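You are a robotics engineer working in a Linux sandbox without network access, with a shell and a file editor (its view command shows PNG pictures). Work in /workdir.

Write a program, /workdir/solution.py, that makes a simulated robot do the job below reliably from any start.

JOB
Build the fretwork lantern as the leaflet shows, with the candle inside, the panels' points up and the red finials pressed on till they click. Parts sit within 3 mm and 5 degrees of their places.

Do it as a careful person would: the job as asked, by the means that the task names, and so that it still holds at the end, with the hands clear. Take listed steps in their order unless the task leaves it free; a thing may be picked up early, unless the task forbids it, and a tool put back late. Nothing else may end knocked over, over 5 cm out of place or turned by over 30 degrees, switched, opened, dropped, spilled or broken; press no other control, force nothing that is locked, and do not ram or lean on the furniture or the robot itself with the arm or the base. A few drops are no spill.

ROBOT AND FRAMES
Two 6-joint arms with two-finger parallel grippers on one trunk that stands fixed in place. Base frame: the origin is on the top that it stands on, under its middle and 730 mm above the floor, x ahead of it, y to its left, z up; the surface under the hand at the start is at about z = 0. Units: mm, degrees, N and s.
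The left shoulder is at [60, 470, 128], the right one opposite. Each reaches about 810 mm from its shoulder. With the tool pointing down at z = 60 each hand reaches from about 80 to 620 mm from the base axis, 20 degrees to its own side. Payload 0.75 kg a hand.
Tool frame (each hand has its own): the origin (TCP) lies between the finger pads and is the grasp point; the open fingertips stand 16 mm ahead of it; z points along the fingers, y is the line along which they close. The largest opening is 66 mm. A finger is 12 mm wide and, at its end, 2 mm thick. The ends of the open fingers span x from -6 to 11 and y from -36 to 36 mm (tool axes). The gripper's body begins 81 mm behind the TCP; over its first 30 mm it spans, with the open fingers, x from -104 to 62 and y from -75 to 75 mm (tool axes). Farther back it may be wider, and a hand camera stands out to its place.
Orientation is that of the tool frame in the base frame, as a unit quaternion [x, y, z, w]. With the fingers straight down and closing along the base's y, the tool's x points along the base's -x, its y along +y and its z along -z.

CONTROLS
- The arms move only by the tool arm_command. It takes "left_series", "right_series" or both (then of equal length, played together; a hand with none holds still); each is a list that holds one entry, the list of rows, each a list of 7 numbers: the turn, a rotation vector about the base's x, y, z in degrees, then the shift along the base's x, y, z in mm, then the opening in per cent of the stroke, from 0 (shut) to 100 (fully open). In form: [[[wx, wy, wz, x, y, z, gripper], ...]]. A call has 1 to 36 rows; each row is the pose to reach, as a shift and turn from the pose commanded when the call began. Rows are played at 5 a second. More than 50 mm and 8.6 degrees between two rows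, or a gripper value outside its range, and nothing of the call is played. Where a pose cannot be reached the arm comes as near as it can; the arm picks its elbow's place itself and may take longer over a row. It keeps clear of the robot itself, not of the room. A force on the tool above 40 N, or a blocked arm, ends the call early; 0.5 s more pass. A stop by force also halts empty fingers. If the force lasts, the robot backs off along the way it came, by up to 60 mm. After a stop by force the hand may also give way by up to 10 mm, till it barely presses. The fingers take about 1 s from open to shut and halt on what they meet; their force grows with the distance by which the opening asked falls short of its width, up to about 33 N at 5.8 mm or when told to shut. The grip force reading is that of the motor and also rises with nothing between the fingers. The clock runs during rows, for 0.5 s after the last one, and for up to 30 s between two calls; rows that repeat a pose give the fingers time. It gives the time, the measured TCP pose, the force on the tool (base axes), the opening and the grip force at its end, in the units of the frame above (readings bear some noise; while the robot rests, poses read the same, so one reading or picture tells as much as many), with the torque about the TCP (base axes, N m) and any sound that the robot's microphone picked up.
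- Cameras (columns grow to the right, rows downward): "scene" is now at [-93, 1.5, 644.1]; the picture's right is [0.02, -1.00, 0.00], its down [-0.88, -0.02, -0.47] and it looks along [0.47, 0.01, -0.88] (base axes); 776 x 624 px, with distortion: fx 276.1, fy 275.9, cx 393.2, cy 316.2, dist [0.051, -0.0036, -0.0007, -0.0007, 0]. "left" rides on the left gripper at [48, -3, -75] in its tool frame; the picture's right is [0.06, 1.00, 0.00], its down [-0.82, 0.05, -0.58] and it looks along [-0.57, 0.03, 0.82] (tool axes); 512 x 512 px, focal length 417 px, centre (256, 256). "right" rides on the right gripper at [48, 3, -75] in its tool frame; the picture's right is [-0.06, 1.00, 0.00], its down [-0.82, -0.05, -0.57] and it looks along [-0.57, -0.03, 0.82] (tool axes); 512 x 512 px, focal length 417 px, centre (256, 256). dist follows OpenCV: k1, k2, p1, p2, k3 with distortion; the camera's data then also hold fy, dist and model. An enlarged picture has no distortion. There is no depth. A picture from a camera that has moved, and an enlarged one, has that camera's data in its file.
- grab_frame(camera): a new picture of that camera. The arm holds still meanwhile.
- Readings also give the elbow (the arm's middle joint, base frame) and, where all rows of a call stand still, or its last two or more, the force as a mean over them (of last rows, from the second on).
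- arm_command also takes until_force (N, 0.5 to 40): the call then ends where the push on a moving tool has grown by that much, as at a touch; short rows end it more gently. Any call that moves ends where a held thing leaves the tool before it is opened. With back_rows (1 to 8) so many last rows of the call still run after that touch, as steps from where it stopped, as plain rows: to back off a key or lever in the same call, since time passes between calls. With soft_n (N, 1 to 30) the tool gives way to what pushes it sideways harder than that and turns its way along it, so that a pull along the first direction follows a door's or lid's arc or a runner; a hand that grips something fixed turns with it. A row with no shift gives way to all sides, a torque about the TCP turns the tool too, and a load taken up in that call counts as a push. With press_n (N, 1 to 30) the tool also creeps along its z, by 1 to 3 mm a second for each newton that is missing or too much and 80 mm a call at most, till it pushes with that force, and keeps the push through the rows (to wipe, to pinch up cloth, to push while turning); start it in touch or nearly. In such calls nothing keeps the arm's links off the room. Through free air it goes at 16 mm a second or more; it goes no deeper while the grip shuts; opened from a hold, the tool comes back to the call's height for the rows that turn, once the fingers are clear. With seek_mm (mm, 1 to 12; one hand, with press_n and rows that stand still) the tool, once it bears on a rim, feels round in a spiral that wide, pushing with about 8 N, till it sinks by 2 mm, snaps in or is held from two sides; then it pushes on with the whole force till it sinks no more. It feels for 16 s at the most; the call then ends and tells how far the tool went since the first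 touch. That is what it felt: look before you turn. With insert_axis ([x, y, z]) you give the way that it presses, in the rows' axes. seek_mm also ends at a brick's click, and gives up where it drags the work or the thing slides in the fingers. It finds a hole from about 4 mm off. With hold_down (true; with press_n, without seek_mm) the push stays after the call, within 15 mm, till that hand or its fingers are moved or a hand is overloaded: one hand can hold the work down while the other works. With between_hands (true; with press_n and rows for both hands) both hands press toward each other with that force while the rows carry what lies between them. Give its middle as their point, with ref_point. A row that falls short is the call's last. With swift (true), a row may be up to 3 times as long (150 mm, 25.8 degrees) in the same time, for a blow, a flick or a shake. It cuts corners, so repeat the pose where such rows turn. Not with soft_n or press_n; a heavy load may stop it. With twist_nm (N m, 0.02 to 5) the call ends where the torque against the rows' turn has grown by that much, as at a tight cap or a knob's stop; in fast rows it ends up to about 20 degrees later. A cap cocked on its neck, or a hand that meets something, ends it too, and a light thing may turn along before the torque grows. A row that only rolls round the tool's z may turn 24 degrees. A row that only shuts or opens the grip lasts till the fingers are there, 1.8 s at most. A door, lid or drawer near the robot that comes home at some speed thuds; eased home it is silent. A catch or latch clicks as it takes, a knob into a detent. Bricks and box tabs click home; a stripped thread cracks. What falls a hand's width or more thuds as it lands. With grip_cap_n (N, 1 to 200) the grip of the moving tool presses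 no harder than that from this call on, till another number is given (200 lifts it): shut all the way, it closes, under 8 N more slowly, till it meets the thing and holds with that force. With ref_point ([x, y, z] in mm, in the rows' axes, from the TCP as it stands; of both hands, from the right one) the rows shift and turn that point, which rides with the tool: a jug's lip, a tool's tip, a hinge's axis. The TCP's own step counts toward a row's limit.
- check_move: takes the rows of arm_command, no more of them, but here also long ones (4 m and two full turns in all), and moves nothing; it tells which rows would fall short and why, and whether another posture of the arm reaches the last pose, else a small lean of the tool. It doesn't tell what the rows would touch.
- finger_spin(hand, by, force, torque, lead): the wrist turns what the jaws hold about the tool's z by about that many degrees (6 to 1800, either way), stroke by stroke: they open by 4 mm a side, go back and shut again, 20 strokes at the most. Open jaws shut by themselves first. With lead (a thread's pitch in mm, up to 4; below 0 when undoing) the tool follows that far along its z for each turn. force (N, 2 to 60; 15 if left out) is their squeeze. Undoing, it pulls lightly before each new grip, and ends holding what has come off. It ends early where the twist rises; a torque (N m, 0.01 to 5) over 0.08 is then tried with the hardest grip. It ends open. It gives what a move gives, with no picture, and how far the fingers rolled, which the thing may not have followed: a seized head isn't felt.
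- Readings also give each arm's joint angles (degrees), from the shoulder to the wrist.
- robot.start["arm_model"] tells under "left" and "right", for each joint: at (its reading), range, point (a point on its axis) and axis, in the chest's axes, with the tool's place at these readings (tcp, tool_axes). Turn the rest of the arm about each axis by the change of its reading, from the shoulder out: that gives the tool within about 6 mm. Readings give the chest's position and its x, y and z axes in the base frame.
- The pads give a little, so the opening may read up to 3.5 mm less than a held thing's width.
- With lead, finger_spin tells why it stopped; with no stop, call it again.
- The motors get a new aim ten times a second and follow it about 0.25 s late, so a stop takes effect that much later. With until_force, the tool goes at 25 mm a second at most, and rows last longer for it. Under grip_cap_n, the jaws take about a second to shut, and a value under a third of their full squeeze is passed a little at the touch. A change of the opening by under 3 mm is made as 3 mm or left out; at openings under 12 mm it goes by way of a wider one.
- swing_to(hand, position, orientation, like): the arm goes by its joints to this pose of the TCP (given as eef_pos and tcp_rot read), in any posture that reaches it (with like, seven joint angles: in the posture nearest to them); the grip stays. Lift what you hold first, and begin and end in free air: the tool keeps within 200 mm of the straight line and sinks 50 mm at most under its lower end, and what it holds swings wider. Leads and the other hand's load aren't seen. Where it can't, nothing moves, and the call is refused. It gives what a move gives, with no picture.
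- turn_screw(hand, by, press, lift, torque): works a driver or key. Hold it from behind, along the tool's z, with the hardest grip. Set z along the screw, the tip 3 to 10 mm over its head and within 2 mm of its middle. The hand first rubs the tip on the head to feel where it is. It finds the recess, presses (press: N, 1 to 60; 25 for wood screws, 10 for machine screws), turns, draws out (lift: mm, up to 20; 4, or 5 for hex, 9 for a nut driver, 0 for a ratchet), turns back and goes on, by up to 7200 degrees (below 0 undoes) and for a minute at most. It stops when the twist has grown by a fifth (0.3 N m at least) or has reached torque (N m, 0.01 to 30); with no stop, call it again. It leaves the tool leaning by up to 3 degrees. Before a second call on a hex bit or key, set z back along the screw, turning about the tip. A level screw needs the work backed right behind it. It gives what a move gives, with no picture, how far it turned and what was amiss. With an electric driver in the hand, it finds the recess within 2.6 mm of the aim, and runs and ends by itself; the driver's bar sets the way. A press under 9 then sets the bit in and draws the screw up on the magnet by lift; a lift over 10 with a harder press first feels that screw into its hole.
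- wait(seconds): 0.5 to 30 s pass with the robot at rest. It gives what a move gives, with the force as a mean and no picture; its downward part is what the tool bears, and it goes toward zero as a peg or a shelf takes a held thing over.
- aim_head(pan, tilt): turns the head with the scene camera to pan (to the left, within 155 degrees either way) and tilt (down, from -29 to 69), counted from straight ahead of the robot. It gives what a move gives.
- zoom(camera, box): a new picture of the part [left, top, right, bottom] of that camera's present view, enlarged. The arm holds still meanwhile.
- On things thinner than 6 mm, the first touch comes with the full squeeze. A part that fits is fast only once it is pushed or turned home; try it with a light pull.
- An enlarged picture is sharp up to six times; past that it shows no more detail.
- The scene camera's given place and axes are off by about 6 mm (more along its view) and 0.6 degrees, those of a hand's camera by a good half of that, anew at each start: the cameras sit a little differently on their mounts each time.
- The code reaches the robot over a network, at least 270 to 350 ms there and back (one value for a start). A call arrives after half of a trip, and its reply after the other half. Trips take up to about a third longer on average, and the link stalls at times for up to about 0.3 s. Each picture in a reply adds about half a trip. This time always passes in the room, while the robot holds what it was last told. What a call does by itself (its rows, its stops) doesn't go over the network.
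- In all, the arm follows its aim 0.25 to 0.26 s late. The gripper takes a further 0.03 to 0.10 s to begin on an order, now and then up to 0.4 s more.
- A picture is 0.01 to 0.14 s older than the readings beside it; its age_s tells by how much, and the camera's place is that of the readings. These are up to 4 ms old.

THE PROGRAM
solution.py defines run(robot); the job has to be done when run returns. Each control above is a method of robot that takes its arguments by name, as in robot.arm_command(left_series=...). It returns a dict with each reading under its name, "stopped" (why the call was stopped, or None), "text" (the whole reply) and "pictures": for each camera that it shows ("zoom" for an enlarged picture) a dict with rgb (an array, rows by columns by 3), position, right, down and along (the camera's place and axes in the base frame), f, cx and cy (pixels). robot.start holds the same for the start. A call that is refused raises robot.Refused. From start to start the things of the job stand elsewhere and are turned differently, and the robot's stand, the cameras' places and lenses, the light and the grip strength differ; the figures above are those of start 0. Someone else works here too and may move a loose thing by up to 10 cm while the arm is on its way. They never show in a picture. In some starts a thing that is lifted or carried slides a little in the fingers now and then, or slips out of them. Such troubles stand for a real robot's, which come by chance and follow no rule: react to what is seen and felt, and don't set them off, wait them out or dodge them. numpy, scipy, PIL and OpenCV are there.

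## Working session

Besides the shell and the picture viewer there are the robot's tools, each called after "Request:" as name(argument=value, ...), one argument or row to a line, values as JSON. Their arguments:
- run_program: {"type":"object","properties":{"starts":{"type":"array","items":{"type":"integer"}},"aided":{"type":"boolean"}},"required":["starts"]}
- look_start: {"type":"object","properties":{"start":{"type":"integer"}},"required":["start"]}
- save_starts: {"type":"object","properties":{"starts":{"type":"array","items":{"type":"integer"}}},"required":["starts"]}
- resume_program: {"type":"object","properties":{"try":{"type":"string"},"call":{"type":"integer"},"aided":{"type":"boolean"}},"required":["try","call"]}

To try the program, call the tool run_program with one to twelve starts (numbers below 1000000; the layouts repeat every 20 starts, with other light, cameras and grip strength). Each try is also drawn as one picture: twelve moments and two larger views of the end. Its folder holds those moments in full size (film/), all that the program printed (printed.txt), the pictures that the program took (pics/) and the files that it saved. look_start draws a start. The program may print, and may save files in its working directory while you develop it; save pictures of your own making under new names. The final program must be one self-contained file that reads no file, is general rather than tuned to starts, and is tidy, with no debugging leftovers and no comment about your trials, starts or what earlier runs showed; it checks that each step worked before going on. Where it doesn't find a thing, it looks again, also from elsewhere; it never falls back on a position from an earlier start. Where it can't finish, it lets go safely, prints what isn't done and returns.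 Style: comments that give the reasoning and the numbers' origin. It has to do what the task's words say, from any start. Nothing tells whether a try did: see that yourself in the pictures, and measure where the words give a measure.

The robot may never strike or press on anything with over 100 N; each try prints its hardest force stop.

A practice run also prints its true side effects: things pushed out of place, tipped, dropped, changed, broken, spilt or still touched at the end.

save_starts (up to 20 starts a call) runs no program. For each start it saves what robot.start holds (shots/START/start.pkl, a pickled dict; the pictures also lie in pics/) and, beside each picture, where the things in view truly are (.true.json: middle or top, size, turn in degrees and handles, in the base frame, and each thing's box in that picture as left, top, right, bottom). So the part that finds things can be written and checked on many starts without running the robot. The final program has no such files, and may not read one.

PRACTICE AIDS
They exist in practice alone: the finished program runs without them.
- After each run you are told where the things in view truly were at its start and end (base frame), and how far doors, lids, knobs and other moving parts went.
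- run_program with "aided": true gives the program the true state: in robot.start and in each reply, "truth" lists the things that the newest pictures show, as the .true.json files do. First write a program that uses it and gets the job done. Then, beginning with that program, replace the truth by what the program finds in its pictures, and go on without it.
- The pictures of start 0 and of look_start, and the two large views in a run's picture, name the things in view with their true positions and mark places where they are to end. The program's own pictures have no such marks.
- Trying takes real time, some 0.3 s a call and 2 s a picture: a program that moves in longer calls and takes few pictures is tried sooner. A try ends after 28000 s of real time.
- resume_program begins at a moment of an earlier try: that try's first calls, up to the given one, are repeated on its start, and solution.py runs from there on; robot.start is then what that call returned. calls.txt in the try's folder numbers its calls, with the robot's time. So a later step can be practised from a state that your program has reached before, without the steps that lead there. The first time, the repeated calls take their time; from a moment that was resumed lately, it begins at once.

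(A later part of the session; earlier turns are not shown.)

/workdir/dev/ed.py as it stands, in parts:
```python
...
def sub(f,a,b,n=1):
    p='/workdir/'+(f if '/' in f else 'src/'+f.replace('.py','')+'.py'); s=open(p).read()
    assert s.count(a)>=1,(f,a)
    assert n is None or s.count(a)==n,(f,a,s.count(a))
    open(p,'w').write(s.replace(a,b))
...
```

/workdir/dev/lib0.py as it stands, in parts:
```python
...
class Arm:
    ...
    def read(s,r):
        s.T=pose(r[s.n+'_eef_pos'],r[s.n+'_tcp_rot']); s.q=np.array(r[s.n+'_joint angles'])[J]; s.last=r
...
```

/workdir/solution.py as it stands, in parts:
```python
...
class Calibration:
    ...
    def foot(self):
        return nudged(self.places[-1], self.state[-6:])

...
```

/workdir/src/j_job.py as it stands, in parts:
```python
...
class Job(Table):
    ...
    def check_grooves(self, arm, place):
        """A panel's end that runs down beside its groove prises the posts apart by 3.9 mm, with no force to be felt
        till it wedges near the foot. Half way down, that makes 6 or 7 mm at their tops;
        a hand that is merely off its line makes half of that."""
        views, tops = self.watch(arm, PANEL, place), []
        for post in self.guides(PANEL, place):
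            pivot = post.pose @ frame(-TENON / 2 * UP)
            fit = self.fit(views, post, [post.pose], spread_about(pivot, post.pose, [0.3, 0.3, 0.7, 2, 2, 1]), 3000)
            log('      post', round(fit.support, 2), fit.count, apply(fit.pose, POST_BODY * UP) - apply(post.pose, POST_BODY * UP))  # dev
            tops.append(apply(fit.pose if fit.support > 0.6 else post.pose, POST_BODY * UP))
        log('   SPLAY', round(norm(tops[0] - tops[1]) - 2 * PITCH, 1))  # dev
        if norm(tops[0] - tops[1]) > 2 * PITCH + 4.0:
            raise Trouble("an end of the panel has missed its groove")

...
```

```bash
cd /workdir; cat src/g_survey.py src/f_calib.py
```

```text
# ----------------------------------------------------------------------------
# Finding things anywhere on the table: colour proposes, and the fit of the edges decides.
# ----------------------------------------------------------------------------
TABLE_X, TABLE_Y = (-170.0, 620.0), (-500.0, 500.0)     # all that either arm can reach, and a little more


def table_grid(step):
    x, y = np.meshgrid(np.arange(*TABLE_X, step), np.arange(*TABLE_Y, step), indexing="ij")
    return np.stack([x, y, np.zeros_like(x)], axis=-1)


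def table_colour(view):
    """The table is the greenest large thing in any picture of it."""
    pixels = view.smooth[::6, ::6].reshape(-1, 3)
    green = pixels[:, 1] / (pixels[:, 0] + pixels[:, 2] + 30)
    return np.median(pixels[green >= np.percentile(green, 70)], axis=0)


def overview(robot):
    """One sharp picture of the whole table, pieced together from enlargements of the head's view."""
    whole = robot.grab_frame(camera="scene")["pictures"]["scene"]
    plain = View(whole)
    corners = np.array(list(itertools.product(TABLE_X, TABLE_Y, (0, 60))))
    uv = np.clip(plain.project(corners), 0, plain.size)
    low, high = uv.min(axis=0), uv.max(axis=0)
    scale = 1050 / plain.f                              # about 1.5 pixels a millimetre
    size = np.round((high - low) * scale).astype(int)
    centre = (plain.centre + 0.5 - low) * scale
    canvas = np.zeros((size[1], size[0], 3), np.uint8)
    # The boxes are given in the distorted picture, where the table looks up to 6 % larger.
    low, high = (np.clip(plain.centre + (k - plain.centre) * 1.06, 0, plain.size) for k in (low, high))
    cell, tint = (high - low) / (3, 2), None
    for i, j in ((1, 0), (1, 1), (0, 0), (0, 1), (2, 0), (2, 1))[::-1]:
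        crop = np.clip([low + cell * (i - 0.04, j - 0.04), low + cell * (i + 1.04, j + 1.04)], 0, plain.size)
        tile = View(robot.zoom(camera="scene", box=crop.ravel().tolist())["pictures"]["zoom"])
        tint = table_colour(tile) if tint is None else tint
        even = np.clip(tile.rgb * (tint / table_colour(tile)), 0, 255).astype(np.uint8)     # each has its own exposure
        k = 1050 / tile.f
        cv2.warpAffine(even, np.c_[k * np.eye(2), centre - 0.5 - k * tile.centre], tuple(size), canvas,
                       cv2.INTER_CUBIC, cv2.BORDER_TRANSPARENT)
    return View({**whole, "rgb": canvas, "f": 1050.0, "cx": centre[0], "cy": centre[1]})


def sample(image, uv):
    """The image's values at these pixels; zero outside it."""
    u, v = np.round(uv[..., 0]).astype(int), np.round(uv[..., 1]).astype(int)
    inside = (u >= 0) & (u < image.shape[1]) & (v >= 0) & (v < image.shape[0])
    return image[v * inside, u * inside] * inside


class Search:
    """Looks for parts in one picture."""

    def __init__(self, view, solids, floors=()):
        """solids hide what is behind them. floors are flat things, on which parts may have landed."""
        self.view, self.solids = view, []
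        red, green, blue = cv2.split(np.log((view.smooth + 8) / (table_colour(view) + 8)).astype(np.float32))
        self.tone = np.dstack([red - green, blue - green, red])
        self.open = np.ones(view.rgb.shape[:2], np.uint8)       # where nothing known is seen
        self.explain([s for s in solids if not any(s[0] is floor for floor, _ in floors)])
        self.solids, self.floors = list(solids), list(floors)
        self.ground = table = table_grid(4.0).reshape(-1, 3)
        for floor, T in floors:
            middle = apply(T, floor.corners)[:, 2].mean()
            over = table[floor.distance(apply(inv(T), table + middle * UP)) < 0]
            self.ground = np.vstack([self.ground, over + (middle + np.ptp(floor.corners[:, 2]) / 2) * UP])

    def explain(self, solids):
        self.solids += solids
        for solid, T in solids:
            corners = apply(T, solid.corners)
            if (apply(inv(self.view.pose), corners)[:, 2] > 5).all():
                cv2.fillConvexPoly(self.open, cv2.convexHull(np.round(self.view.project(corners)).astype(np.int32)), 0)

    def likeness(self, kind):
        spread = np.float32([0.08, 0.1, 0.45]) + np.float32([0.12, 0.12, 0]) * np.abs(kind.tone)
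        miss = self.tone - kind.tone
        clipped = self.view.smooth[..., 0] > 240        # there the true red may be stronger than it shows
        miss[clipped] += np.clip(-miss[clipped, :1], 0, 0.4) * (1, 0, 1)
        likeness = np.exp(-0.5 * ((miss / spread) ** 2).sum(axis=2))
        if kind in (CUP, COWL):         # brass may mirror the lamp
            likeness[self.view.smooth[..., :2].min(axis=2) > 240] = 0.6
        return likeness

    def proposals(self, kind, rest, likeness, count):
        """Poses for count parts, resting as rest, at which the points of the core show the part's colour."""
        core = apply(rest.pose, kind.core)
        middle = core.mean(axis=0) * (1, 1, 0)
        grid = self.ground[self.ground[:, 2] == 0] if rest.rack else self.ground
        near = cv2.dilate((likeness > 0.4).astype(np.uint8), np.ones((7, 7)))
        grid = grid[np.mean([sample(near, self.view.project(grid + p - middle)) for p in core], axis=0) > 0.15]
        if not len(grid):
            return
        marks = np.array([sample(likeness, self.view.project(grid[:, None] + (core - middle) @ rot_z(yaw).T)).mean(1)
                          for yaw in rest.yaws])
        for _ in range((count + 1) * (2 + len(rest.yaws))):
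            k, i = np.unravel_index(marks.argmax(), marks.shape)
            if marks[k, i] < 0.3:
                return
            yield frame(grid[i], rot_z(rest.yaws[k])) @ shifted(rest.pose, -middle)
            marks[k, lengths(grid - grid[i]) < 18] = 0

    def refine(self, kind, rest, guess):
        rack = [(rest.rack, guess)] if rest.rack else []
        return fit_pose([self.view], kind.shape, guess, rest.sigma, self.solids + rack, tries=500)

    def is_free(self, kind, T):
        core = apply(T, kind.core)
        return all((solid.distance(apply(inv(P), core)) < 0).mean() < 0.15 for solid, P in self.solids)

    def leans(self, kind, T):
        """Whether there is anything for the part to lean on."""
        cloud = apply(T, kind.cloud)
        return any(solid.distance(apply(inv(P), cloud)).min() < 6 for solid, P in self.solids + self.floors)

    def along_rack(self, racked, count):
        """Up to count more panels in the slots, about 52 mm apart, beside those at the poses racked.
        A panel that the camera sees edge-on shows too little colour to be proposed."""
        rest, found = PANEL.rests[0], []
        while len(found) < count:
            known = racked + [pose for pose, _ in found]
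            slots = [upright(T) @ frame([0, step, rest.pose[2, 3] - T[2, 3]]) for T in known for step in (-52, 52)]
            fits = [self.refine(PANEL, rest, T) for T in slots if all(apart(T, other) > 25 for other in known)]
            fit = max(fits, key=lambda fit: fit.merit, default=None)
            if fit is None or fit.support < 0.75:
                break
            found.append((fit.pose, rest))
            self.explain(PANEL.shape.placed(fit.pose))
        return found

    def find(self, kind, count, rests, racked=()):
        """The pose and the rest of up to count parts of this kind. Each one found hides what is behind it."""
        likeness, found = self.likeness(kind), []
        for least in (0.85, 0.7):
            if kind is PANEL:
                found += self.along_rack([*racked, *(pose for pose, rest in found if rest.rack)], count - len(found))
            if len(found) == count:
                break
            unexplained = np.where(self.open, likeness, np.float32(0.25))
            fits = [(self.refine(kind, rest, guess), rest)
                    for rest in rests for guess in self.proposals(kind, rest, unexplained, count)]
            # A leaning pose is so free that it always fits a little better, and most parts stay as they are laid out.
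            fits = [(fit, rest) for fit, rest in fits if rest in kind.rests or self.leans(kind, fit.pose)]
            fits.sort(key=lambda pair: -pair[0].merit * (0.85 if pair[1] in kind.leanings else 1.0)
                      * (1.1 if pair[1] is kind.rests[0] else 1.0))
            for fit, rest in fits:
                uv = self.view.project(apply(fit.pose, kind.core))
                shown = sample(self.open, uv) > 0
                if (len(found) < count and fit.support > least and shown.mean() > 0.35
                        and sample(likeness, uv[shown]).mean() > 0.3 and self.is_free(kind, fit.pose)):
                    found.append((fit.pose, rest))
                    self.explain(kind.shape.placed(fit.pose))
        return found


def find_leaflet(view):
    """The leaflet is the one large white thing on the table: a card 430 wide that leans back from its lower edge."""
    white = ((view.smooth / table_colour(view)).min(axis=2) > 1.22).astype(np.uint8)
    for how, size in ((cv2.MORPH_OPEN, 4), (cv2.MORPH_CLOSE, 25)):      # specks go, and the print is filled in
        white = cv2.morphologyEx(white, how, np.ones((size, size)))
    _, labels, stats, middles = cv2.connectedComponentsWithStats(white)
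    on_table = np.abs(view.on_level(middles[1:], 0.0)[:, 1]) < TABLE_Y[1]
    if not on_table.any() or stats[1:, cv2.CC_STAT_AREA][on_table].max() < 8000:
        return []
    chosen = 1 + np.argmax(stats[1:, cv2.CC_STAT_AREA] * on_table)
    hull = view.on_level(cv2.convexHull(cv2.findNonZero((labels == chosen).astype(np.uint8)))[:, 0], 0.0)
    hull = cv2.approxPolyDP(hull[:, None, :2].astype(np.float32), 6.0, True)[:, 0]
    a, b = min(((a, b) for a, b in zip(hull, np.roll(hull, 1, axis=0)) if norm(a - b) > 0.4 * lengths(hull - a).max()),
               key=lambda side: norm(side[0] + side[1]))
    along = unit(a - b) * np.sign(a[1] - b[1])
    T = frame([*a, 0], rot_z(np.degrees(np.arctan2(-along[0], along[1]))))
    reach = (hull[hull[:, 0] < max(a[0], b[0]) + 40] - a) @ along
    ends = (reach.min() - 8, reach.max() + 8)
    return [(Solid([(x, y, z) for x, z in ((-8, 0), (110, 285), (280, 0)) for y in ends]), T)]


# ----------------------------------------------------------------------------
# Calibration. Pictures of the foot from many postures give the errors of each arm's joint
# zeros, camera mount and base; those alone explain the true poses to about 0.2 mm.
# ----------------------------------------------------------------------------
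class Calibration:
    # Spread of the errors: joint zeros (degrees), the mount (mm, degrees) and the base (mm).
    ARM_SIGMA = np.array([1.2, 1.2, 1.2, 3.0, 3.0, 3.0, 3.0, 3.0, 3.0, 0.35, 0.35, 0.35, 4.0, 4.0, 0.7])
    # What the model leaves unexplained in one picture (mm, degrees).
    REST = np.diag([0.18, 0.18, 0.18, 0.06, 0.06, 0.06]) ** 2
    SIGHT = np.diag([0.15, 0.15, 0.3, 0.2, 0.2, 0.08]) ** 2     # and what a fit of the foot typically leaves open

    def __init__(self, arms):
        self.arms = list(arms)
        self.sigma = np.tile(self.ARM_SIGMA, len(self.arms))
        self.state = np.zeros(len(self.sigma))      # the arms' errors, then six for each place of the foot
        self.covariance = np.diag(self.sigma ** 2)
        self.places = []
        self.sights = []

    def new_place(self, guess, shift, turn):
        """The foot lies flat on the table, somewhere near guess."""
        sigma = [shift, shift, 0.3, 0.05, 0.05, turn]
        self.places.append(guess)
        self.sigma, self.state = np.r_[self.sigma, sigma], np.r_[self.state, np.zeros(6)]
        grown = np.diag(self.sigma ** 2)
        grown[:-6, :-6] = self.covariance
        self.covariance = grown

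    @property
    def foot(self):
        return nudged(self.places[-1], self.state[-6:])

    def _columns(self, arm, place):
        return np.r_[15 * self.arms.index(arm) + np.arange(15), 15 * len(self.arms) + 6 * place + np.arange(6)]

    def _miss(self, arm, q, seen, place):
        """How far a sight of the foot (its pose in the camera's frame) is from the foot, and the Jacobian."""
        columns = self._columns(arm, place)

        def miss(x):
            return difference(arm.camera_at(q, x[:15]) @ seen, nudged(self.places[place], x[15:]))

        here = miss(self.state[columns])
        J = np.zeros((6, len(self.state)))
        J[:, columns] = np.array([miss(self.state[columns] + 0.01 * step) - here for step in np.eye(21)]).T / 0.01
        return here, J

    def jacobian(self, arm, q):
        return self._miss(arm, q, inv(arm.camera_at(q)) @ self.foot, len(self.places) - 1)[1]

    def observe(self, arm, view, others):
        """Fits the foot in a picture from the arm's camera and learns from it. Returns whether it was found."""
        J = self.jacobian(arm, view.q)
        spread = J @ self.covariance @ J.T * 1.5 + 16 * self.REST
        guesses = [self.foot]
        if np.trace(spread[:2, :2]) > 60:       # too vague for the edges alone: begin where the foot's colour is
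            gain = spread[:, :2] @ np.linalg.inv(spread[:2, :2] + 30 * np.eye(2))
            search = Search(view, [])
            proposals = search.proposals(FOOT, FOOT.rests[0], search.likeness(FOOT), 1)
            shifts = [difference(T, self.foot)[:2] for T in proposals]
            guesses += [nudged(self.foot, gain @ d) for d in shifts if d @ np.linalg.solve(spread[:2, :2], d) < 20]
            spread = spread - gain @ spread[:2]
        fit = max((fit_pose([view], FOOT.shape, guess, spread, others, tries=2500) for guess in guesses),
                  key=lambda fit: fit.merit)
        fit = fit_pose([view], FOOT.shape, fit.pose, [2, 2, 2, 1, 1, 1], others, tries=300)
        if fit.support < 0.8 or fit.count < 90:
            return False
        self.sights.append((arm, view.q, inv(view.pose) @ fit.pose, len(self.places) - 1,
                            np.linalg.inv(fit.covariance + self.REST)))
        for _ in range(2):
            H = np.diag(self.sigma ** -2.0)
            g = H @ self.state
            for *sight, weight in self.sights:
                miss, J = self._miss(*sight)
                weight = weight / (1 + miss @ weight @ miss / 30)       # a wrong fit mustn't spoil the rest
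                H, g = H + J.T @ weight @ J, g + J.T @ weight @ miss
            self.covariance = np.linalg.inv(H)
            self.state = self.state - self.covariance @ g
        for k, each in enumerate(self.arms):
            each.errors = self.state[15 * k:15 * k + 15]
        return True

    def worth(self, arm, q):
        """What a picture from this posture would tell, in nats."""
        J = self.jacobian(arm, q)
        news = np.linalg.solve(self.REST + self.SIGHT, J @ self.covariance @ J.T)
        return 0.5 * np.linalg.slogdet(np.eye(6) + news)[1]
```

```bash
cd /workdir; python3 - <<'EOF'
exec(open('dev/ed.py').read())
sub('j_job.py','''        """A panel's end that runs down beside its groove prises the posts apart by 3.9 mm, with no force to be felt
        till it wedges near the foot. Half way down, that makes 6 or 7 mm at their tops;
        a hand that is merely off its line makes half of that."""
''','''        """Looks, half way down, whether both of a panel's ends run in their grooves. One that runs beside its groove
        prises the posts apart, with no force to be felt till it wedges near the foot: by 3.9 mm where it is, which
        is over 6 mm at their tops. A hand that is merely off its line makes half of that."""
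''')
EOF
python3 dev/build.py && python3 dev/lint.py -a | tail -2; cp -r src dev/src_ctx18b; cp solution.py dev/final_ctx18b.py; md5sum solution.py
```

```text
2588 lines
unused: []
long: []
a95cd685e29ee8cec91666e3020de511  solution.py
```

Request:
run_program(
  starts=[5000,5001,5002,5003,5004,5005,5006,5007,5008,5009,5010,5011],
)

```text
start 5000: the program ran to its end; ended at 1515 s after 657 calls; force stops 0; side effects: none; picture: runs/075_start5000/film.png
truly, at the start (base frame, mm): lantern foot middle [220.0, 24.0, 11.0], turned 168.0 degrees; grooved post middle [173.0, 336.0, 75.0], turned 0.0 degrees; fretwork panel middle [303.0, 322.0, 56.0], turned 0.0 degrees; grooved post middle [173.0, 282.0, 75.0], turned 90.0 degrees; fretwork panel middle [303.0, 268.0, 56.0], turned 0.0 degrees; grooved post middle [173.0, 228.0, 75.0], turned -90.0 degrees; fretwork panel middle [303.0, 218.0, 56.0], turned 0.0 degrees; grooved post middle [173.0, 174.0, 75.0], turned 0.0 degrees; fretwork panel middle [303.0, 168.0, 56.0], turned 0.0 degrees; brass candle cup middle [429.0, -285.0, 7.0], turned 40.0 degrees; votive candle middle [160.0, -102.0, 20.0], turned -34.0 degrees; lantern roof middle [348.0, -155.0, 17.0], turned -90.0 degrees; brass cowl middle [39.0, -316.0, 20.0], turned -137.0 degrees; wooden finial middle [341.0, -352.0, 12.0], turned -132.0 degrees; wooden finial middle [384.0, 98.0, 12.0], turned -40.0 degrees; wooden finial middle [362.0, 46.0, 12.0], turned -123.0 degrees
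truly, at the end (base frame, mm): lantern foot middle [240.0, 56.0, 11.0], turned 149.0 degrees; grooved post middle [303.0, 72.0, 77.0], turned -31.0 degrees; fretwork panel middle [279.0, 33.0, 74.0], turned -121.0 degrees; grooved post middle [223.0, 119.0, 77.0], turned 59.0 degrees; fretwork panel middle [263.0, 96.0, 74.0], turned -31.0 degrees; grooved post middle [256.0, -7.0, 77.0], turned -121.0 degrees; fretwork panel middle [201.0, 80.0, 74.0], turned 59.0 degrees; grooved post middle [177.0, 40.0, 77.0], turned 148.0 degrees; fretwork panel middle [215.0, 16.0, 74.0], turned -31.0 degrees; brass candle cup middle [239.0, 56.0, 24.0], turned 12.0 degrees; votive candle middle [239.0, 55.0, 40.0], turned -50.0 degrees; lantern roof middle [239.0, 56.0, 132.0], turned -30.0 degrees; brass cowl middle [239.0, 57.0, 150.0], turned 147.0 degrees; wooden finial middle [223.0, 119.0, 149.0], turned -164.0 degrees; wooden finial middle [303.0, 72.0, 149.0], turned -137.0 degrees; wooden finial middle [177.0, 40.0, 149.0], turned 163.0 degrees
Trouble: the foot isn't where it was.
Trouble: the left arm was stopped: stopped in row 13 (left hand): the held thing left the tool; the commanded pose is now the measured one.
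The lantern is built.

start 5001: the program ran to its end; ended at 1473 s after 694 calls; force stops 0; side effects: none; picture: runs/075_start5001/film.png
truly, at the start (base frame, mm): lantern foot middle [342.0, 39.0, 11.0], turned 165.0 degrees; grooved post middle [273.0, 336.0, 75.0], turned 0.0 degrees; fretwork panel middle [403.0, 322.0, 56.0], turned 0.0 degrees; grooved post middle [273.0, 282.0, 75.0], turned 90.0 degrees; fretwork panel middle [403.0, 268.0, 56.0], turned 0.0 degrees; grooved post middle [273.0, 228.0, 75.0], turned -90.0 degrees; fretwork panel middle [403.0, 218.0, 56.0], turned 0.0 degrees; grooved post middle [273.0, 174.0, 75.0], turned 0.0 degrees; fretwork panel middle [403.0, 168.0, 56.0], turned 0.0 degrees; brass candle cup middle [96.0, 53.0, 7.0], turned -50.0 degrees; votive candle middle [109.0, -230.0, 20.0], turned 85.0 degrees; lantern roof middle [418.0, -128.0, 15.0], turned -89.0 degrees; brass cowl middle [216.0, -140.0, 20.0], turned 118.0 degrees; wooden finial middle [280.0, -270.0, 12.0], turned -18.0 degrees; wooden finial middle [342.0, -265.0, 12.0], turned 111.0 degrees; wooden finial middle [435.0, -312.0, 12.0], turned -131.0 degrees
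truly, at the end (base frame, mm): lantern foot middle [268.0, 38.0, 11.0], turned -110.0 degrees; grooved post middle [296.0, -21.0, 77.0], turned -110.0 degrees; fretwork panel middle [253.0, -5.0, 74.0], turned 160.0 degrees; grooved post middle [209.0, 11.0, 77.0], turned 160.0 degrees; fretwork panel middle [312.0, 23.0, 74.0], turned 70.0 degrees; grooved post middle [328.0, 65.0, 77.0], turned -20.0 degrees; fretwork panel middle [284.0, 81.0, 74.0], turned -20.0 degrees; grooved post middle [241.0, 97.0, 77.0], turned 70.0 degrees; fretwork panel middle [226.0, 55.0, 74.0], turned -110.0 degrees; brass candle cup middle [269.0, 38.0, 24.0], turned -85.0 degrees; votive candle middle [269.0, 38.0, 40.0], turned 78.0 degrees; lantern roof middle [269.0, 39.0, 132.0], turned -110.0 degrees; brass cowl middle [269.0, 39.0, 150.0], turned 60.0 degrees; wooden finial middle [328.0, 65.0, 149.0], turned -23.0 degrees; wooden finial middle [241.0, 97.0, 149.0], turned 170.0 degrees; wooden finial middle [296.0, -21.0, 149.0], turned -62.0 degrees
Trouble: the right arm was stopped: stopped in row 7 (right hand): the held thing left the tool; the commanded pose is now the measured one.
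Trouble: the right arm was stopped: stopped in row 8 (right hand): the held thing left the tool; the commanded pose is now the measured one.
The lantern is built.

start 5002: the program ran to its end; ended at 1246 s after 562 calls; force stops 0; side effects: none; picture: runs/075_start5002/film.png
truly, at the start (base frame, mm): lantern foot middle [163.0, 17.0, 11.0], turned 131.0 degrees; grooved post middle [173.0, 336.0, 75.0], turned 0.0 degrees; fretwork panel middle [303.0, 322.0, 56.0], turned 0.0 degrees; grooved post middle [173.0, 282.0, 75.0], turned 90.0 degrees; fretwork panel middle [303.0, 268.0, 56.0], turned 0.0 degrees; grooved post middle [173.0, 228.0, 75.0], turned -90.0 degrees; fretwork panel middle [303.0, 218.0, 56.0], turned 0.0 degrees; grooved post middle [173.0, 174.0, 75.0], turned 0.0 degrees; fretwork panel middle [303.0, 168.0, 56.0], turned 0.0 degrees; brass candle cup middle [142.0, -193.0, 7.0], turned 7.0 degrees; votive candle middle [295.0, -44.0, 20.0], turned 117.0 degrees; lantern roof middle [348.0, -155.0, 17.0], turned -90.0 degrees; brass cowl middle [344.0, -300.0, 20.0], turned 136.0 degrees; wooden finial middle [20.0, -196.0, 12.0], turned -27.0 degrees; wooden finial middle [249.0, -227.0, 12.0], turned 117.0 degrees; wooden finial middle [288.0, 101.0, 12.0], turned 123.0 degrees
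truly, at the end (base frame, mm): lantern foot middle [269.0, 60.0, 11.0], turned 80.0 degrees; grooved post middle [232.0, 114.0, 77.0], turned 80.0 degrees; fretwork panel middle [277.0, 106.0, 74.0], turned -10.0 degrees; grooved post middle [306.0, 7.0, 77.0], turned -100.0 degrees; fretwork panel middle [224.0, 69.0, 74.0], turned -100.0 degrees; grooved post middle [216.0, 23.0, 77.0], turned 169.0 degrees; brass candle cup middle [270.0, 60.0, 24.0], turned -34.0 degrees; votive candle middle [271.0, 59.0, 40.0], turned 122.0 degrees; lantern roof middle [269.0, 60.0, 132.0], turned 170.0 degrees; brass cowl middle [270.0, 61.0, 150.0], turned 171.0 degrees; wooden finial middle [216.0, 23.0, 149.0], turned -37.0 degrees; wooden finial middle [232.0, 114.0, 149.0], turned 63.0 degrees; wooden finial middle [306.0, 6.0, 149.0], turned -158.0 degrees; wooden finial middle [323.0, 97.0, 149.0], turned -49.0 degrees
The lantern is built.

start 5003: the program ran to its end; ended at 1455 s after 691 calls; force stops 0; side effects: none; picture: runs/075_start5003/film.png
truly, at the start (base frame, mm): lantern foot middle [228.0, 40.0, 11.0], turned -85.0 degrees; grooved post middle [173.0, 336.0, 75.0], turned 0.0 degrees; fretwork panel middle [303.0, 322.0, 56.0], turned 0.0 degrees; grooved post middle [173.0, 282.0, 75.0], turned 90.0 degrees; fretwork panel middle [303.0, 268.0, 56.0], turned 0.0 degrees; grooved post middle [173.0, 228.0, 75.0], turned -90.0 degrees; fretwork panel middle [303.0, 218.0, 56.0], turned 0.0 degrees; grooved post middle [173.0, 174.0, 75.0], turned 0.0 degrees; fretwork panel middle [303.0, 168.0, 56.0], turned 0.0 degrees; brass candle cup middle [177.0, -354.0, 7.0], turned -34.0 degrees; votive candle middle [339.0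, -47.0, 20.0], turned 141.0 degrees; lantern roof middle [348.0, -155.0, 17.0], turned -90.0 degrees; brass cowl middle [20.0, -289.0, 20.0], turned 144.0 degrees; wooden finial middle [98.0, -332.0, 12.0], turned -17.0 degrees; wooden finial middle [27.0, -76.0, 12.0], turned -121.0 degrees; wooden finial middle [82.0, -84.0, 12.0], turned 78.0 degrees
truly, at the end (base frame, mm): lantern foot middle [248.0, 41.0, 11.0], turned -109.0 degrees; grooved post middle [189.0, 13.0, 77.0], turned 161.0 degrees; fretwork panel middle [291.0, 26.0, 74.0], turned 71.0 degrees; grooved post middle [219.0, 100.0, 77.0], turned 70.0 degrees; fretwork panel middle [262.0, 84.0, 74.0], turned -19.0 degrees; grooved post middle [276.0, -17.0, 77.0], turned -110.0 degrees; fretwork panel middle [204.0, 57.0, 74.0], turned -109.0 degrees; grooved post middle [306.0, 70.0, 77.0], turned -19.0 degrees; fretwork panel middle [233.0, -2.0, 74.0], turned 161.0 degrees; brass candle cup middle [248.0, 42.0, 24.0], turned -41.0 degrees; votive candle middle [249.0, 42.0, 40.0], turned 136.0 degrees; lantern roof middle [247.0, 41.0, 132.0], turned 161.0 degrees; brass cowl middle [248.0, 42.0, 150.0], turned 94.0 degrees; wooden finial middle [306.0, 70.0, 149.0], turned -143.0 degrees; wooden finial middle [189.0, 13.0, 149.0], turned -169.0 degrees; wooden finial middle [219.0, 100.0, 149.0], turned 44.0 degrees
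Trouble: the right arm was stopped: out of reach.
Trouble: the right arm was stopped: out of reach.
Trouble: the right arm was stopped: out of reach.
Trouble: the right arm was stopped: out of reach.
Trouble: the right arm was stopped: out of reach.
Trouble: the right arm was stopped: out of reach.
The lantern is built.

start 5004: the program ran to its end; ended at 1380 s after 625 calls; force stops 0; side effects: none; picture: runs/075_start5004/film.png
truly, at the start (base frame, mm): lantern foot middle [274.0, 1.0, 11.0], turned -96.0 degrees; grooved post middle [173.0, 336.0, 75.0], turned 0.0 degrees; fretwork panel middle [303.0, 322.0, 56.0], turned 0.0 degrees; grooved post middle [173.0, 282.0, 75.0], turned 90.0 degrees; fretwork panel middle [303.0, 268.0, 56.0], turned 0.0 degrees; grooved post middle [173.0, 228.0, 75.0], turned -90.0 degrees; fretwork panel middle [303.0, 218.0, 56.0], turned 0.0 degrees; grooved post middle [173.0, 174.0, 75.0], turned 0.0 degrees; fretwork panel middle [303.0, 168.0, 56.0], turned 0.0 degrees; brass candle cup middle [117.0, -346.0, 7.0], turned -74.0 degrees; votive candle middle [205.0, -247.0, 20.0], turned -50.0 degrees; lantern roof middle [348.0, -155.0, 17.0], turned -90.0 degrees; brass cowl middle [454.0, -298.0, 20.0], turned -39.0 degrees; wooden finial middle [153.0, -104.0, 12.0], turned -131.0 degrees; wooden finial middle [80.0, -181.0, 12.0], turned 163.0 degrees; wooden finial middle [104.0, -286.0, 12.0], turned 137.0 degrees
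truly, at the end (base frame, mm): lantern foot middle [283.0, 41.0, 11.0], turned -110.0 degrees; grooved post middle [342.0, 69.0, 77.0], turned -20.0 degrees; fretwork panel middle [327.0, 26.0, 74.0], turned 70.0 degrees; grooved post middle [255.0, 100.0, 77.0], turned 70.0 degrees; fretwork panel middle [299.0, 84.0, 74.0], turned -20.0 degrees; grooved post middle [310.0, -18.0, 77.0], turned -111.0 degrees; fretwork panel middle [239.0, 57.0, 74.0], turned -110.0 degrees; grooved post middle [224.0, 13.0, 77.0], turned 160.0 degrees; fretwork panel middle [267.0, -2.0, 74.0], turned 160.0 degrees; brass candle cup middle [283.0, 42.0, 24.0], turned -163.0 degrees; votive candle middle [283.0, 43.0, 40.0], turned -40.0 degrees; lantern roof middle [283.0, 41.0, 132.0], turned -110.0 degrees; brass cowl middle [283.0, 42.0, 150.0], turned 16.0 degrees; wooden finial middle [342.0, 69.0, 149.0], turned 145.0 degrees; wooden finial middle [224.0, 13.0, 149.0], turned 159.0 degrees; wooden finial middle [255.0, 100.0, 149.0], turned 43.0 degrees
The lantern is built.

start 5005: the program ran to its end; ended at 1317 s after 592 calls; force stops 0; side effects: none; picture: runs/075_start5005/film.png
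truly, at the start (base frame, mm): lantern foot middle [108.0, 209.0, 11.0], turned 134.0 degrees; grooved post middle [223.0, 286.0, 75.0], turned 0.0 degrees; fretwork panel middle [353.0, 272.0, 56.0], turned 0.0 degrees; grooved post middle [223.0, 232.0, 75.0], turned 90.0 degrees; fretwork panel middle [353.0, 218.0, 56.0], turned 0.0 degrees; grooved post middle [223.0, 178.0, 75.0], turned -90.0 degrees; fretwork panel middle [353.0, 168.0, 56.0], turned 0.0 degrees; grooved post middle [223.0, 124.0, 75.0], turned 0.0 degrees; fretwork panel middle [353.0, 118.0, 56.0], turned 0.0 degrees; brass candle cup middle [241.0, -238.0, 7.0], turned 68.0 degrees; votive candle middle [386.0, -37.0, 20.0], turned 10.0 degrees; lantern roof middle [398.0, -205.0, 17.0], turned -90.0 degrees; brass cowl middle [91.0, -244.0, 20.0], turned 33.0 degrees; wooden finial middle [300.0, -401.0, 12.0], turned 104.0 degrees; wooden finial middle [326.0, 63.0, 12.0], turned -43.0 degrees; wooden finial middle [257.0, 38.0, 12.0], turned -90.0 degrees
truly, at the end (base frame, mm): lantern foot middle [299.0, 18.0, 11.0], turned -110.0 degrees; grooved post middle [272.0, 77.0, 77.0], turned 70.0 degrees; fretwork panel middle [284.0, -25.0, 74.0], turned 160.0 degrees; grooved post middle [240.0, -9.0, 77.0], turned 160.0 degrees; fretwork panel middle [343.0, 2.0, 74.0], turned 70.0 degrees; grooved post middle [359.0, 46.0, 77.0], turned -20.0 degrees; fretwork panel middle [315.0, 61.0, 74.0], turned -20.0 degrees; grooved post middle [327.0, -41.0, 77.0], turned -110.0 degrees; fretwork panel middle [257.0, 34.0, 74.0], turned -110.0 degrees; brass candle cup middle [300.0, 19.0, 24.0], turned 78.0 degrees; votive candle middle [301.0, 19.0, 40.0], turned 20.0 degrees;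 lantern roof middle [300.0, 19.0, 132.0], turned -20.0 degrees; brass cowl middle [300.0, 20.0, 150.0], turned -31.0 degrees; wooden finial middle [272.0, 77.0, 149.0], turned 129.0 degrees; wooden finial middle [327.0, -41.0, 149.0], turned -121.0 degrees; wooden finial middle [240.0, -9.0, 149.0], turned 176.0 degrees
The lantern is built.

start 5006: the program ran to its end; ended at 1349 s after 625 calls; force stops 0; side effects: none; picture: runs/075_start5006/film.png
truly, at the start (base frame, mm): lantern foot middle [190.0, 42.0, 11.0], turned -89.0 degrees; grooved post middle [173.0, 336.0, 75.0], turned 0.0 degrees; fretwork panel middle [303.0, 322.0, 56.0], turned 0.0 degrees; grooved post middle [173.0, 282.0, 75.0], turned 90.0 degrees; fretwork panel middle [303.0, 268.0, 56.0], turned 0.0 degrees; grooved post middle [173.0, 228.0, 75.0], turned -90.0 degrees; fretwork panel middle [303.0, 218.0, 56.0], turned 0.0 degrees; grooved post middle [173.0, 174.0, 75.0], turned 0.0 degrees; fretwork panel middle [303.0, 168.0, 56.0], turned 0.0 degrees; brass candle cup middle [66.0, -161.0, 7.0], turned -152.0 degrees; votive candle middle [150.0, -76.0, 20.0], turned 18.0 degrees; lantern roof middle [348.0, -155.0, 17.0], turned -90.0 degrees; brass cowl middle [316.0, 22.0, 20.0], turned 96.0 degrees; wooden finial middle [222.0, -220.0, 12.0], turned 128.0 degrees; wooden finial middle [165.0, -340.0, 12.0], turned -39.0 degrees; wooden finial middle [252.0, -292.0, 12.0], turned 70.0 degrees
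truly, at the end (base frame, mm): lantern foot middle [255.0, 43.0, 11.0], turned -111.0 degrees; grooved post middle [195.0, 16.0, 77.0], turned 158.0 degrees; fretwork panel middle [298.0, 26.0, 74.0], turned 69.0 degrees; grooved post middle [229.0, 102.0, 77.0], turned 69.0 degrees; fretwork panel middle [272.0, 86.0, 74.0], turned -21.0 degrees; grooved post middle [281.0, -17.0, 77.0], turned -111.0 degrees; fretwork panel middle [212.0, 60.0, 74.0], turned -111.0 degrees; grooved post middle [315.0, 70.0, 77.0], turned -21.0 degrees; fretwork panel middle [239.0, -1.0, 74.0], turned 159.0 degrees; brass candle cup middle [255.0, 43.0, 24.0], turned -158.0 degrees; votive candle middle [255.0, 44.0, 40.0], turned 12.0 degrees; lantern roof middle [255.0, 43.0, 132.0], turned -21.0 degrees; brass cowl middle [256.0, 44.0, 150.0], turned 104.0 degrees; wooden finial middle [281.0, -17.0, 149.0], turned 93.0 degrees; wooden finial middle [195.0, 16.0, 149.0], turned -102.0 degrees; wooden finial middle [229.0, 102.0, 149.0], turned 80.0 degrees
The lantern is built.

start 5007: the program ran to its end; ended at 1520 s after 701 calls; force stops 0; side effects: none; picture: runs/075_start5007/film.png
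truly, at the start (base frame, mm): lantern foot middle [175.0, -36.0, 11.0], turned 37.0 degrees; grooved post middle [173.0, 336.0, 75.0], turned 0.0 degrees; fretwork panel middle [303.0, 322.0, 56.0], turned 0.0 degrees; grooved post middle [173.0, 282.0, 75.0], turned 90.0 degrees; fretwork panel middle [303.0, 268.0, 56.0], turned 0.0 degrees; grooved post middle [173.0, 228.0, 75.0], turned -90.0 degrees; fretwork panel middle [303.0, 218.0, 56.0], turned 0.0 degrees; grooved post middle [173.0, 174.0, 75.0], turned 0.0 degrees; fretwork panel middle [303.0, 168.0, 56.0], turned 0.0 degrees; brass candle cup middle [203.0, -280.0, 7.0], turned 0.0 degrees; votive candle middle [109.0, -173.0, 20.0], turned 37.0 degrees; lantern roof middle [359.0, -154.0, 17.0], turned -94.0 degrees; brass cowl middle [272.0, -381.0, 20.0], turned 103.0 degrees; wooden finial middle [-10.0, -204.0, 12.0], turned -68.0 degrees; wooden finial middle [18.0, 91.0, 12.0], turned 13.0 degrees; wooden finial middle [47.0, -130.0, 12.0], turned 5.0 degrees
truly, at the end (base frame, mm): lantern foot middle [263.0, 46.0, 11.0], turned 69.0 degrees; grooved post middle [204.0, 19.0, 77.0], turned 160.0 degrees; fretwork panel middle [307.0, 29.0, 74.0], turned 70.0 degrees; grooved post middle [237.0, 105.0, 77.0], turned 70.0 degrees; fretwork panel middle [280.0, 89.0, 74.0], turned -21.0 degrees; grooved post middle [290.0, -14.0, 77.0], turned -110.0 degrees; fretwork panel middle [221.0, 62.0, 74.0], turned -110.0 degrees; grooved post middle [323.0, 72.0, 77.0], turned -20.0 degrees; fretwork panel middle [247.0, 3.0, 74.0], turned 159.0 degrees; brass candle cup middle [264.0, 46.0, 24.0], turned -6.0 degrees; votive candle middle [263.0, 46.0, 40.0], turned -13.0 degrees; lantern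 roof middle [263.0, 46.0, 132.0], turned -20.0 degrees; brass cowl middle [264.0, 46.0, 150.0], turned 121.0 degrees; wooden finial middle [204.0, 19.0, 149.0], turned -133.0 degrees; wooden finial middle [290.0, -14.0, 149.0], turned 97.0 degrees; wooden finial middle [237.0, 105.0, 149.0], turned -39.0 degrees
The lantern is built.

start 5008: the program ran to its end; ended at 1322 s after 621 calls; force stops 0; side effects: none; picture: runs/075_start5008/film.png
truly, at the start (base frame, mm): lantern foot middle [345.0, 14.0, 11.0], turned 114.0 degrees; grooved post middle [273.0, 336.0, 75.0], turned 0.0 degrees; fretwork panel middle [403.0, 322.0, 56.0], turned 0.0 degrees; grooved post middle [273.0, 282.0, 75.0], turned 90.0 degrees; fretwork panel middle [403.0, 268.0, 56.0], turned 0.0 degrees; grooved post middle [273.0, 228.0, 75.0], turned -90.0 degrees; fretwork panel middle [403.0, 218.0, 56.0], turned 0.0 degrees; grooved post middle [273.0, 174.0, 75.0], turned 0.0 degrees; fretwork panel middle [403.0, 168.0, 56.0], turned 0.0 degrees; brass candle cup middle [71.0, -155.0, 7.0], turned 108.0 degrees; votive candle middle [243.0, -334.0, 20.0], turned 145.0 degrees; lantern roof middle [394.0, -205.0, 14.0], turned -97.0 degrees; brass cowl middle [530.0, -343.0, 20.0], turned 41.0 degrees; wooden finial middle [77.0, 145.0, 12.0], turned -52.0 degrees; wooden finial middle [157.0, -76.0, 12.0], turned 97.0 degrees; wooden finial middle [263.0, -252.0, 12.0], turned 37.0 degrees
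truly, at the end (base frame, mm): lantern foot middle [267.0, 39.0, 11.0], turned 159.0 degrees; grooved post middle [208.0, 12.0, 77.0], turned 159.0 degrees; fretwork panel middle [310.0, 22.0, 74.0], turned 70.0 degrees; grooved post middle [240.0, 98.0, 77.0], turned 70.0 degrees; fretwork panel middle [283.0, 82.0, 74.0], turned -21.0 degrees; grooved post middle [294.0, -21.0, 77.0], turned -110.0 degrees; fretwork panel middle [224.0, 56.0, 74.0], turned 69.0 degrees; grooved post middle [326.0, 66.0, 77.0], turned -21.0 degrees; fretwork panel middle [251.0, -5.0, 74.0], turned 159.0 degrees; brass candle cup middle [268.0, 39.0, 24.0], turned 101.0 degrees; votive candle middle [268.0, 39.0, 40.0], turned -175.0 degrees; lantern roof middle [267.0, 39.0, 132.0], turned 160.0 degrees; brass cowl middle [267.0, 40.0, 150.0], turned 96.0 degrees; wooden finial middle [208.0, 12.0, 149.0], turned -58.0 degrees; wooden finial middle [240.0, 98.0, 149.0], turned 61.0 degrees; wooden finial middle [294.0, -21.0, 149.0], turned 47.0 degrees
Trouble: the lantern isn't where it was.
The lantern is built.

start 5009: the program ran to its end; ended at 1498 s after 656 calls; force stops 0; side effects: none; picture: runs/075_start5009/film.png
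truly, at the start (base frame, mm): lantern foot middle [109.0, 232.0, 11.0], turned -30.0 degrees; grooved post middle [273.0, 336.0, 75.0], turned 0.0 degrees; fretwork panel middle [403.0, 322.0, 56.0], turned 0.0 degrees; grooved post middle [273.0, 282.0, 75.0], turned 90.0 degrees; fretwork panel middle [403.0, 268.0, 56.0], turned 0.0 degrees; grooved post middle [273.0, 228.0, 75.0], turned -90.0 degrees; fretwork panel middle [403.0, 218.0, 56.0], turned 0.0 degrees; grooved post middle [273.0, 174.0, 75.0], turned 0.0 degrees; fretwork panel middle [403.0, 168.0, 56.0], turned 0.0 degrees; brass candle cup middle [414.0, 57.0, 7.0], turned -171.0 degrees; votive candle middle [163.0, -150.0, 20.0], turned -67.0 degrees; lantern roof middle [454.0, -182.0, 17.0], turned -88.0 degrees; brass cowl middle [367.0, -318.0, 20.0], turned 157.0 degrees; wooden finial middle [475.0, 126.0, 12.0], turned 69.0 degrees; wooden finial middle [227.0, -300.0, 12.0], turned 180.0 degrees; wooden finial middle [398.0, -16.0, 12.0], turned 169.0 degrees
truly, at the end (base frame, mm): lantern foot middle [260.0, 48.0, 11.0], turned -110.0 degrees; grooved post middle [233.0, 107.0, 77.0], turned 69.0 degrees; fretwork panel middle [244.0, 5.0, 74.0], turned -21.0 degrees; grooved post middle [201.0, 21.0, 77.0], turned 160.0 degrees; fretwork panel middle [303.0, 31.0, 74.0], turned 70.0 degrees; grooved post middle [287.0, -11.0, 77.0], turned -110.0 degrees; grooved post middle [319.0, 75.0, 77.0], turned -21.0 degrees; fretwork panel middle [216.0, 64.0, 74.0], turned 69.0 degrees; votive candle middle [259.0, 47.0, 40.0], turned -87.0 degrees; lantern roof middle [259.0, 48.0, 132.0], turned -110.0 degrees; brass cowl middle [259.0, 48.0, 150.0], turned -148.0 degrees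; wooden finial middle [201.0, 21.0, 149.0], turned 132.0 degrees; wooden finial middle [319.0, 75.0, 149.0], turned 160.0 degrees; wooden finial middle [287.0, -11.0, 149.0], turned -136.0 degrees; wooden finial middle [233.0, 107.0, 149.0], turned 47.0 degrees; sliding fretwork lid middle [156.0, 790.0, 22.0], turned -90.0 degrees
Trouble: the left arm was stopped: stopped in row 6 (left hand): the held thing left the tool; the commanded pose is now the measured one.
Trouble: the left arm was stopped: stopped in row 11 (left hand): the held thing left the tool; the commanded pose is now the measured one.
The lantern is built.

start 5010: the program ran to its end; ended at 1466 s after 692 calls; force stops 0; side effects: none; picture: runs/075_start5010/film.png
truly, at the start (base frame, mm): lantern foot middle [246.0, 8.0, 11.0], turned -93.0 degrees; grooved post middle [173.0, 336.0, 75.0], turned 0.0 degrees; fretwork panel middle [303.0, 322.0, 56.0], turned 0.0 degrees; grooved post middle [173.0, 282.0, 75.0], turned 90.0 degrees; fretwork panel middle [303.0, 268.0, 56.0], turned 0.0 degrees; grooved post middle [173.0, 228.0, 75.0], turned -90.0 degrees; fretwork panel middle [303.0, 218.0, 56.0], turned 0.0 degrees; grooved post middle [173.0, 174.0, 75.0], turned 0.0 degrees; fretwork panel middle [303.0, 168.0, 56.0], turned 0.0 degrees; brass candle cup middle [42.0, -166.0, 7.0], turned -49.0 degrees; votive candle middle [383.0, 9.0, 20.0], turned 137.0 degrees; lantern roof middle [348.0, -155.0, 17.0], turned -90.0 degrees; brass cowl middle [207.0, -284.0, 20.0], turned -100.0 degrees; wooden finial middle [230.0, -186.0, 12.0], turned 90.0 degrees; wooden finial middle [116.0, 14.0, 12.0], turned -22.0 degrees; wooden finial middle [76.0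, -34.0, 12.0], turned 59.0 degrees
truly, at the end (base frame, mm): lantern foot middle [263.0, 41.0, 11.0], turned -109.0 degrees; grooved post middle [204.0, 13.0, 77.0], turned 160.0 degrees; grooved post middle [235.0, 100.0, 77.0], turned 71.0 degrees; grooved post middle [291.0, -18.0, 77.0], turned -109.0 degrees; fretwork panel middle [220.0, 57.0, 74.0], turned -110.0 degrees; fretwork panel middle [248.0, -3.0, 74.0], turned 161.0 degrees; votive candle middle [265.0, 41.0, 40.0], turned 132.0 degrees; lantern roof middle [263.0, 41.0, 132.0], turned -20.0 degrees; brass cowl middle [264.0, 41.0, 150.0], turned -76.0 degrees; wooden finial middle [291.0, -18.0, 149.0], turned 72.0 degrees; wooden finial middle [322.0, 69.0, 149.0], turned -93.0 degrees; wooden finial middle [204.0, 13.0, 149.0], turned 80.0 degrees; wooden finial middle [235.0, 100.0, 149.0], turned 156.0 degrees
The lantern is built.

start 5011: the program ran to its end; ended at 1331 s after 601 calls; force stops 0; side effects: none; picture: runs/075_start5011/film.png
truly, at the start (base frame, mm): lantern foot middle [419.0, -57.0, 11.0], turned -92.0 degrees; grooved post middle [273.0, 236.0, 75.0], turned 0.0 degrees; fretwork panel middle [403.0, 222.0, 56.0], turned 0.0 degrees; grooved post middle [273.0, 182.0, 75.0], turned 90.0 degrees; fretwork panel middle [403.0, 168.0, 56.0], turned 0.0 degrees; grooved post middle [273.0, 128.0, 75.0], turned -90.0 degrees; fretwork panel middle [403.0, 118.0, 56.0], turned 0.0 degrees; grooved post middle [273.0, 74.0, 75.0], turned 0.0 degrees; fretwork panel middle [403.0, 68.0, 56.0], turned 0.0 degrees; brass candle cup middle [247.0, -23.0, 7.0], turned 142.0 degrees; votive candle middle [228.0, -223.0, 20.0], turned -68.0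 degrees; lantern roof middle [448.0, -255.0, 17.0], turned -90.0 degrees; brass cowl middle [40.0, -187.0, 20.0], turned 37.0 degrees; wooden finial middle [397.0, -350.0, 12.0], turned 55.0 degrees; wooden finial middle [248.0, -130.0, 12.0], turned -13.0 degrees; wooden finial middle [325.0, -399.0, 12.0], turned -145.0 degrees
truly, at the end (base frame, mm): lantern foot middle [156.0, 187.0, 11.0], turned -100.0 degrees; grooved post middle [209.0, 224.0, 77.0], turned -10.0 degrees; fretwork panel middle [110.0, 195.0, 74.0], turned 80.0 degrees; grooved post middle [102.0, 149.0, 77.0], turned 170.0 degrees; fretwork panel middle [148.0, 141.0, 74.0], turned -10.0 degrees; grooved post middle [193.0, 133.0, 77.0], turned -100.0 degrees; grooved post middle [118.0, 240.0, 77.0], turned 80.0 degrees; votive candle middle [156.0, 185.0, 40.0], turned -63.0 degrees; lantern roof middle [156.0, 187.0, 132.0], turned -100.0 degrees; brass cowl middle [156.0, 188.0, 150.0], turned -3.0 degrees; wooden finial middle [209.0, 224.0, 149.0], turned -165.0 degrees; wooden finial middle [118.0, 240.0, 149.0], turned -10.0 degrees; wooden finial middle [193.0, 133.0, 149.0], turned -156.0 degrees; wooden finial middle [102.0, 149.0, 149.0], turned -117.0 degrees; sliding fretwork lid middle [156.0, 690.0, 22.0], turned -90.0 degrees
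The lantern is built.
```

```bash
cd /workdir && md5sum solution.py dev/final_ctx18b.py && wc -l solution.py && ls runs | tail -15 && ls runs/075_start5003 && cat /tmp/m.py
```

```text
a95cd685e29ee8cec91666e3020de511  solution.py
a95cd685e29ee8cec91666e3020de511  dev/final_ctx18b.py
2587 solution.py
074_start4035
074_start4037
074_start4055
075_start5000
075_start5001
075_start5002
075_start5003
075_start5004
075_start5005
075_start5006
075_start5007
075_start5008
075_start5009
075_start5010
075_start5011
calls.txt
film
film.png
pics
printed.txt
solution.py
import glob,sys,cv2,numpy as np
run=sys.argv[1]
rows=[]
for d in sorted(glob.glob('/workdir/runs/%s_*'%run)):
    z=sorted(glob.glob(d+'/pics/*zoom*.png'),key=lambda f:int(f.split('/')[-1].split('_')[0]))
    ims=[cv2.resize(cv2.imread(f),(256,206)) for f in (z[-1],)]
    for im in ims: cv2.putText(im,d.split('start')[1],(4,16),0,0.5,(255,255,255),1)
    rows.append(ims[0])
while len(rows)%4: rows.append(rows[0]*0)
cv2.imwrite('/tmp/ends.png',np.vstack([np.hstack(rows[i:i+4]) for i in range(0,len(rows),4)]))
```

```bash
cd /workdir && python3 /tmp/m.py 075; for s in 5003 5008; do echo == $s; cat runs/075_start$s/printed.txt | head -40; done; grep -n -i "reach" runs/075_start5003/calls.txt | head -20; wc -l runs/075_start*/calls.txt
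```

```text
== 5003
Trouble: the right arm was stopped: out of reach.
Trouble: the right arm was stopped: out of reach.
Trouble: the right arm was stopped: out of reach.
Trouble: the right arm was stopped: out of reach.
Trouble: the right arm was stopped: out of reach.
Trouble: the right arm was stopped: out of reach.
The lantern is built.
== 5008
Trouble: the lantern isn't where it was.
The lantern is built.
   657 runs/075_start5000/calls.txt
   694 runs/075_start5001/calls.txt
   562 runs/075_start5002/calls.txt
   691 runs/075_start5003/calls.txt
   625 runs/075_start5004/calls.txt
   592 runs/075_start5005/calls.txt
   625 runs/075_start5006/calls.txt
   701 runs/075_start5007/calls.txt
   621 runs/075_start5008/calls.txt
   656 runs/075_start5009/calls.txt
   692 runs/075_start5010/calls.txt
   601 runs/075_start5011/calls.txt
  7717 total
```

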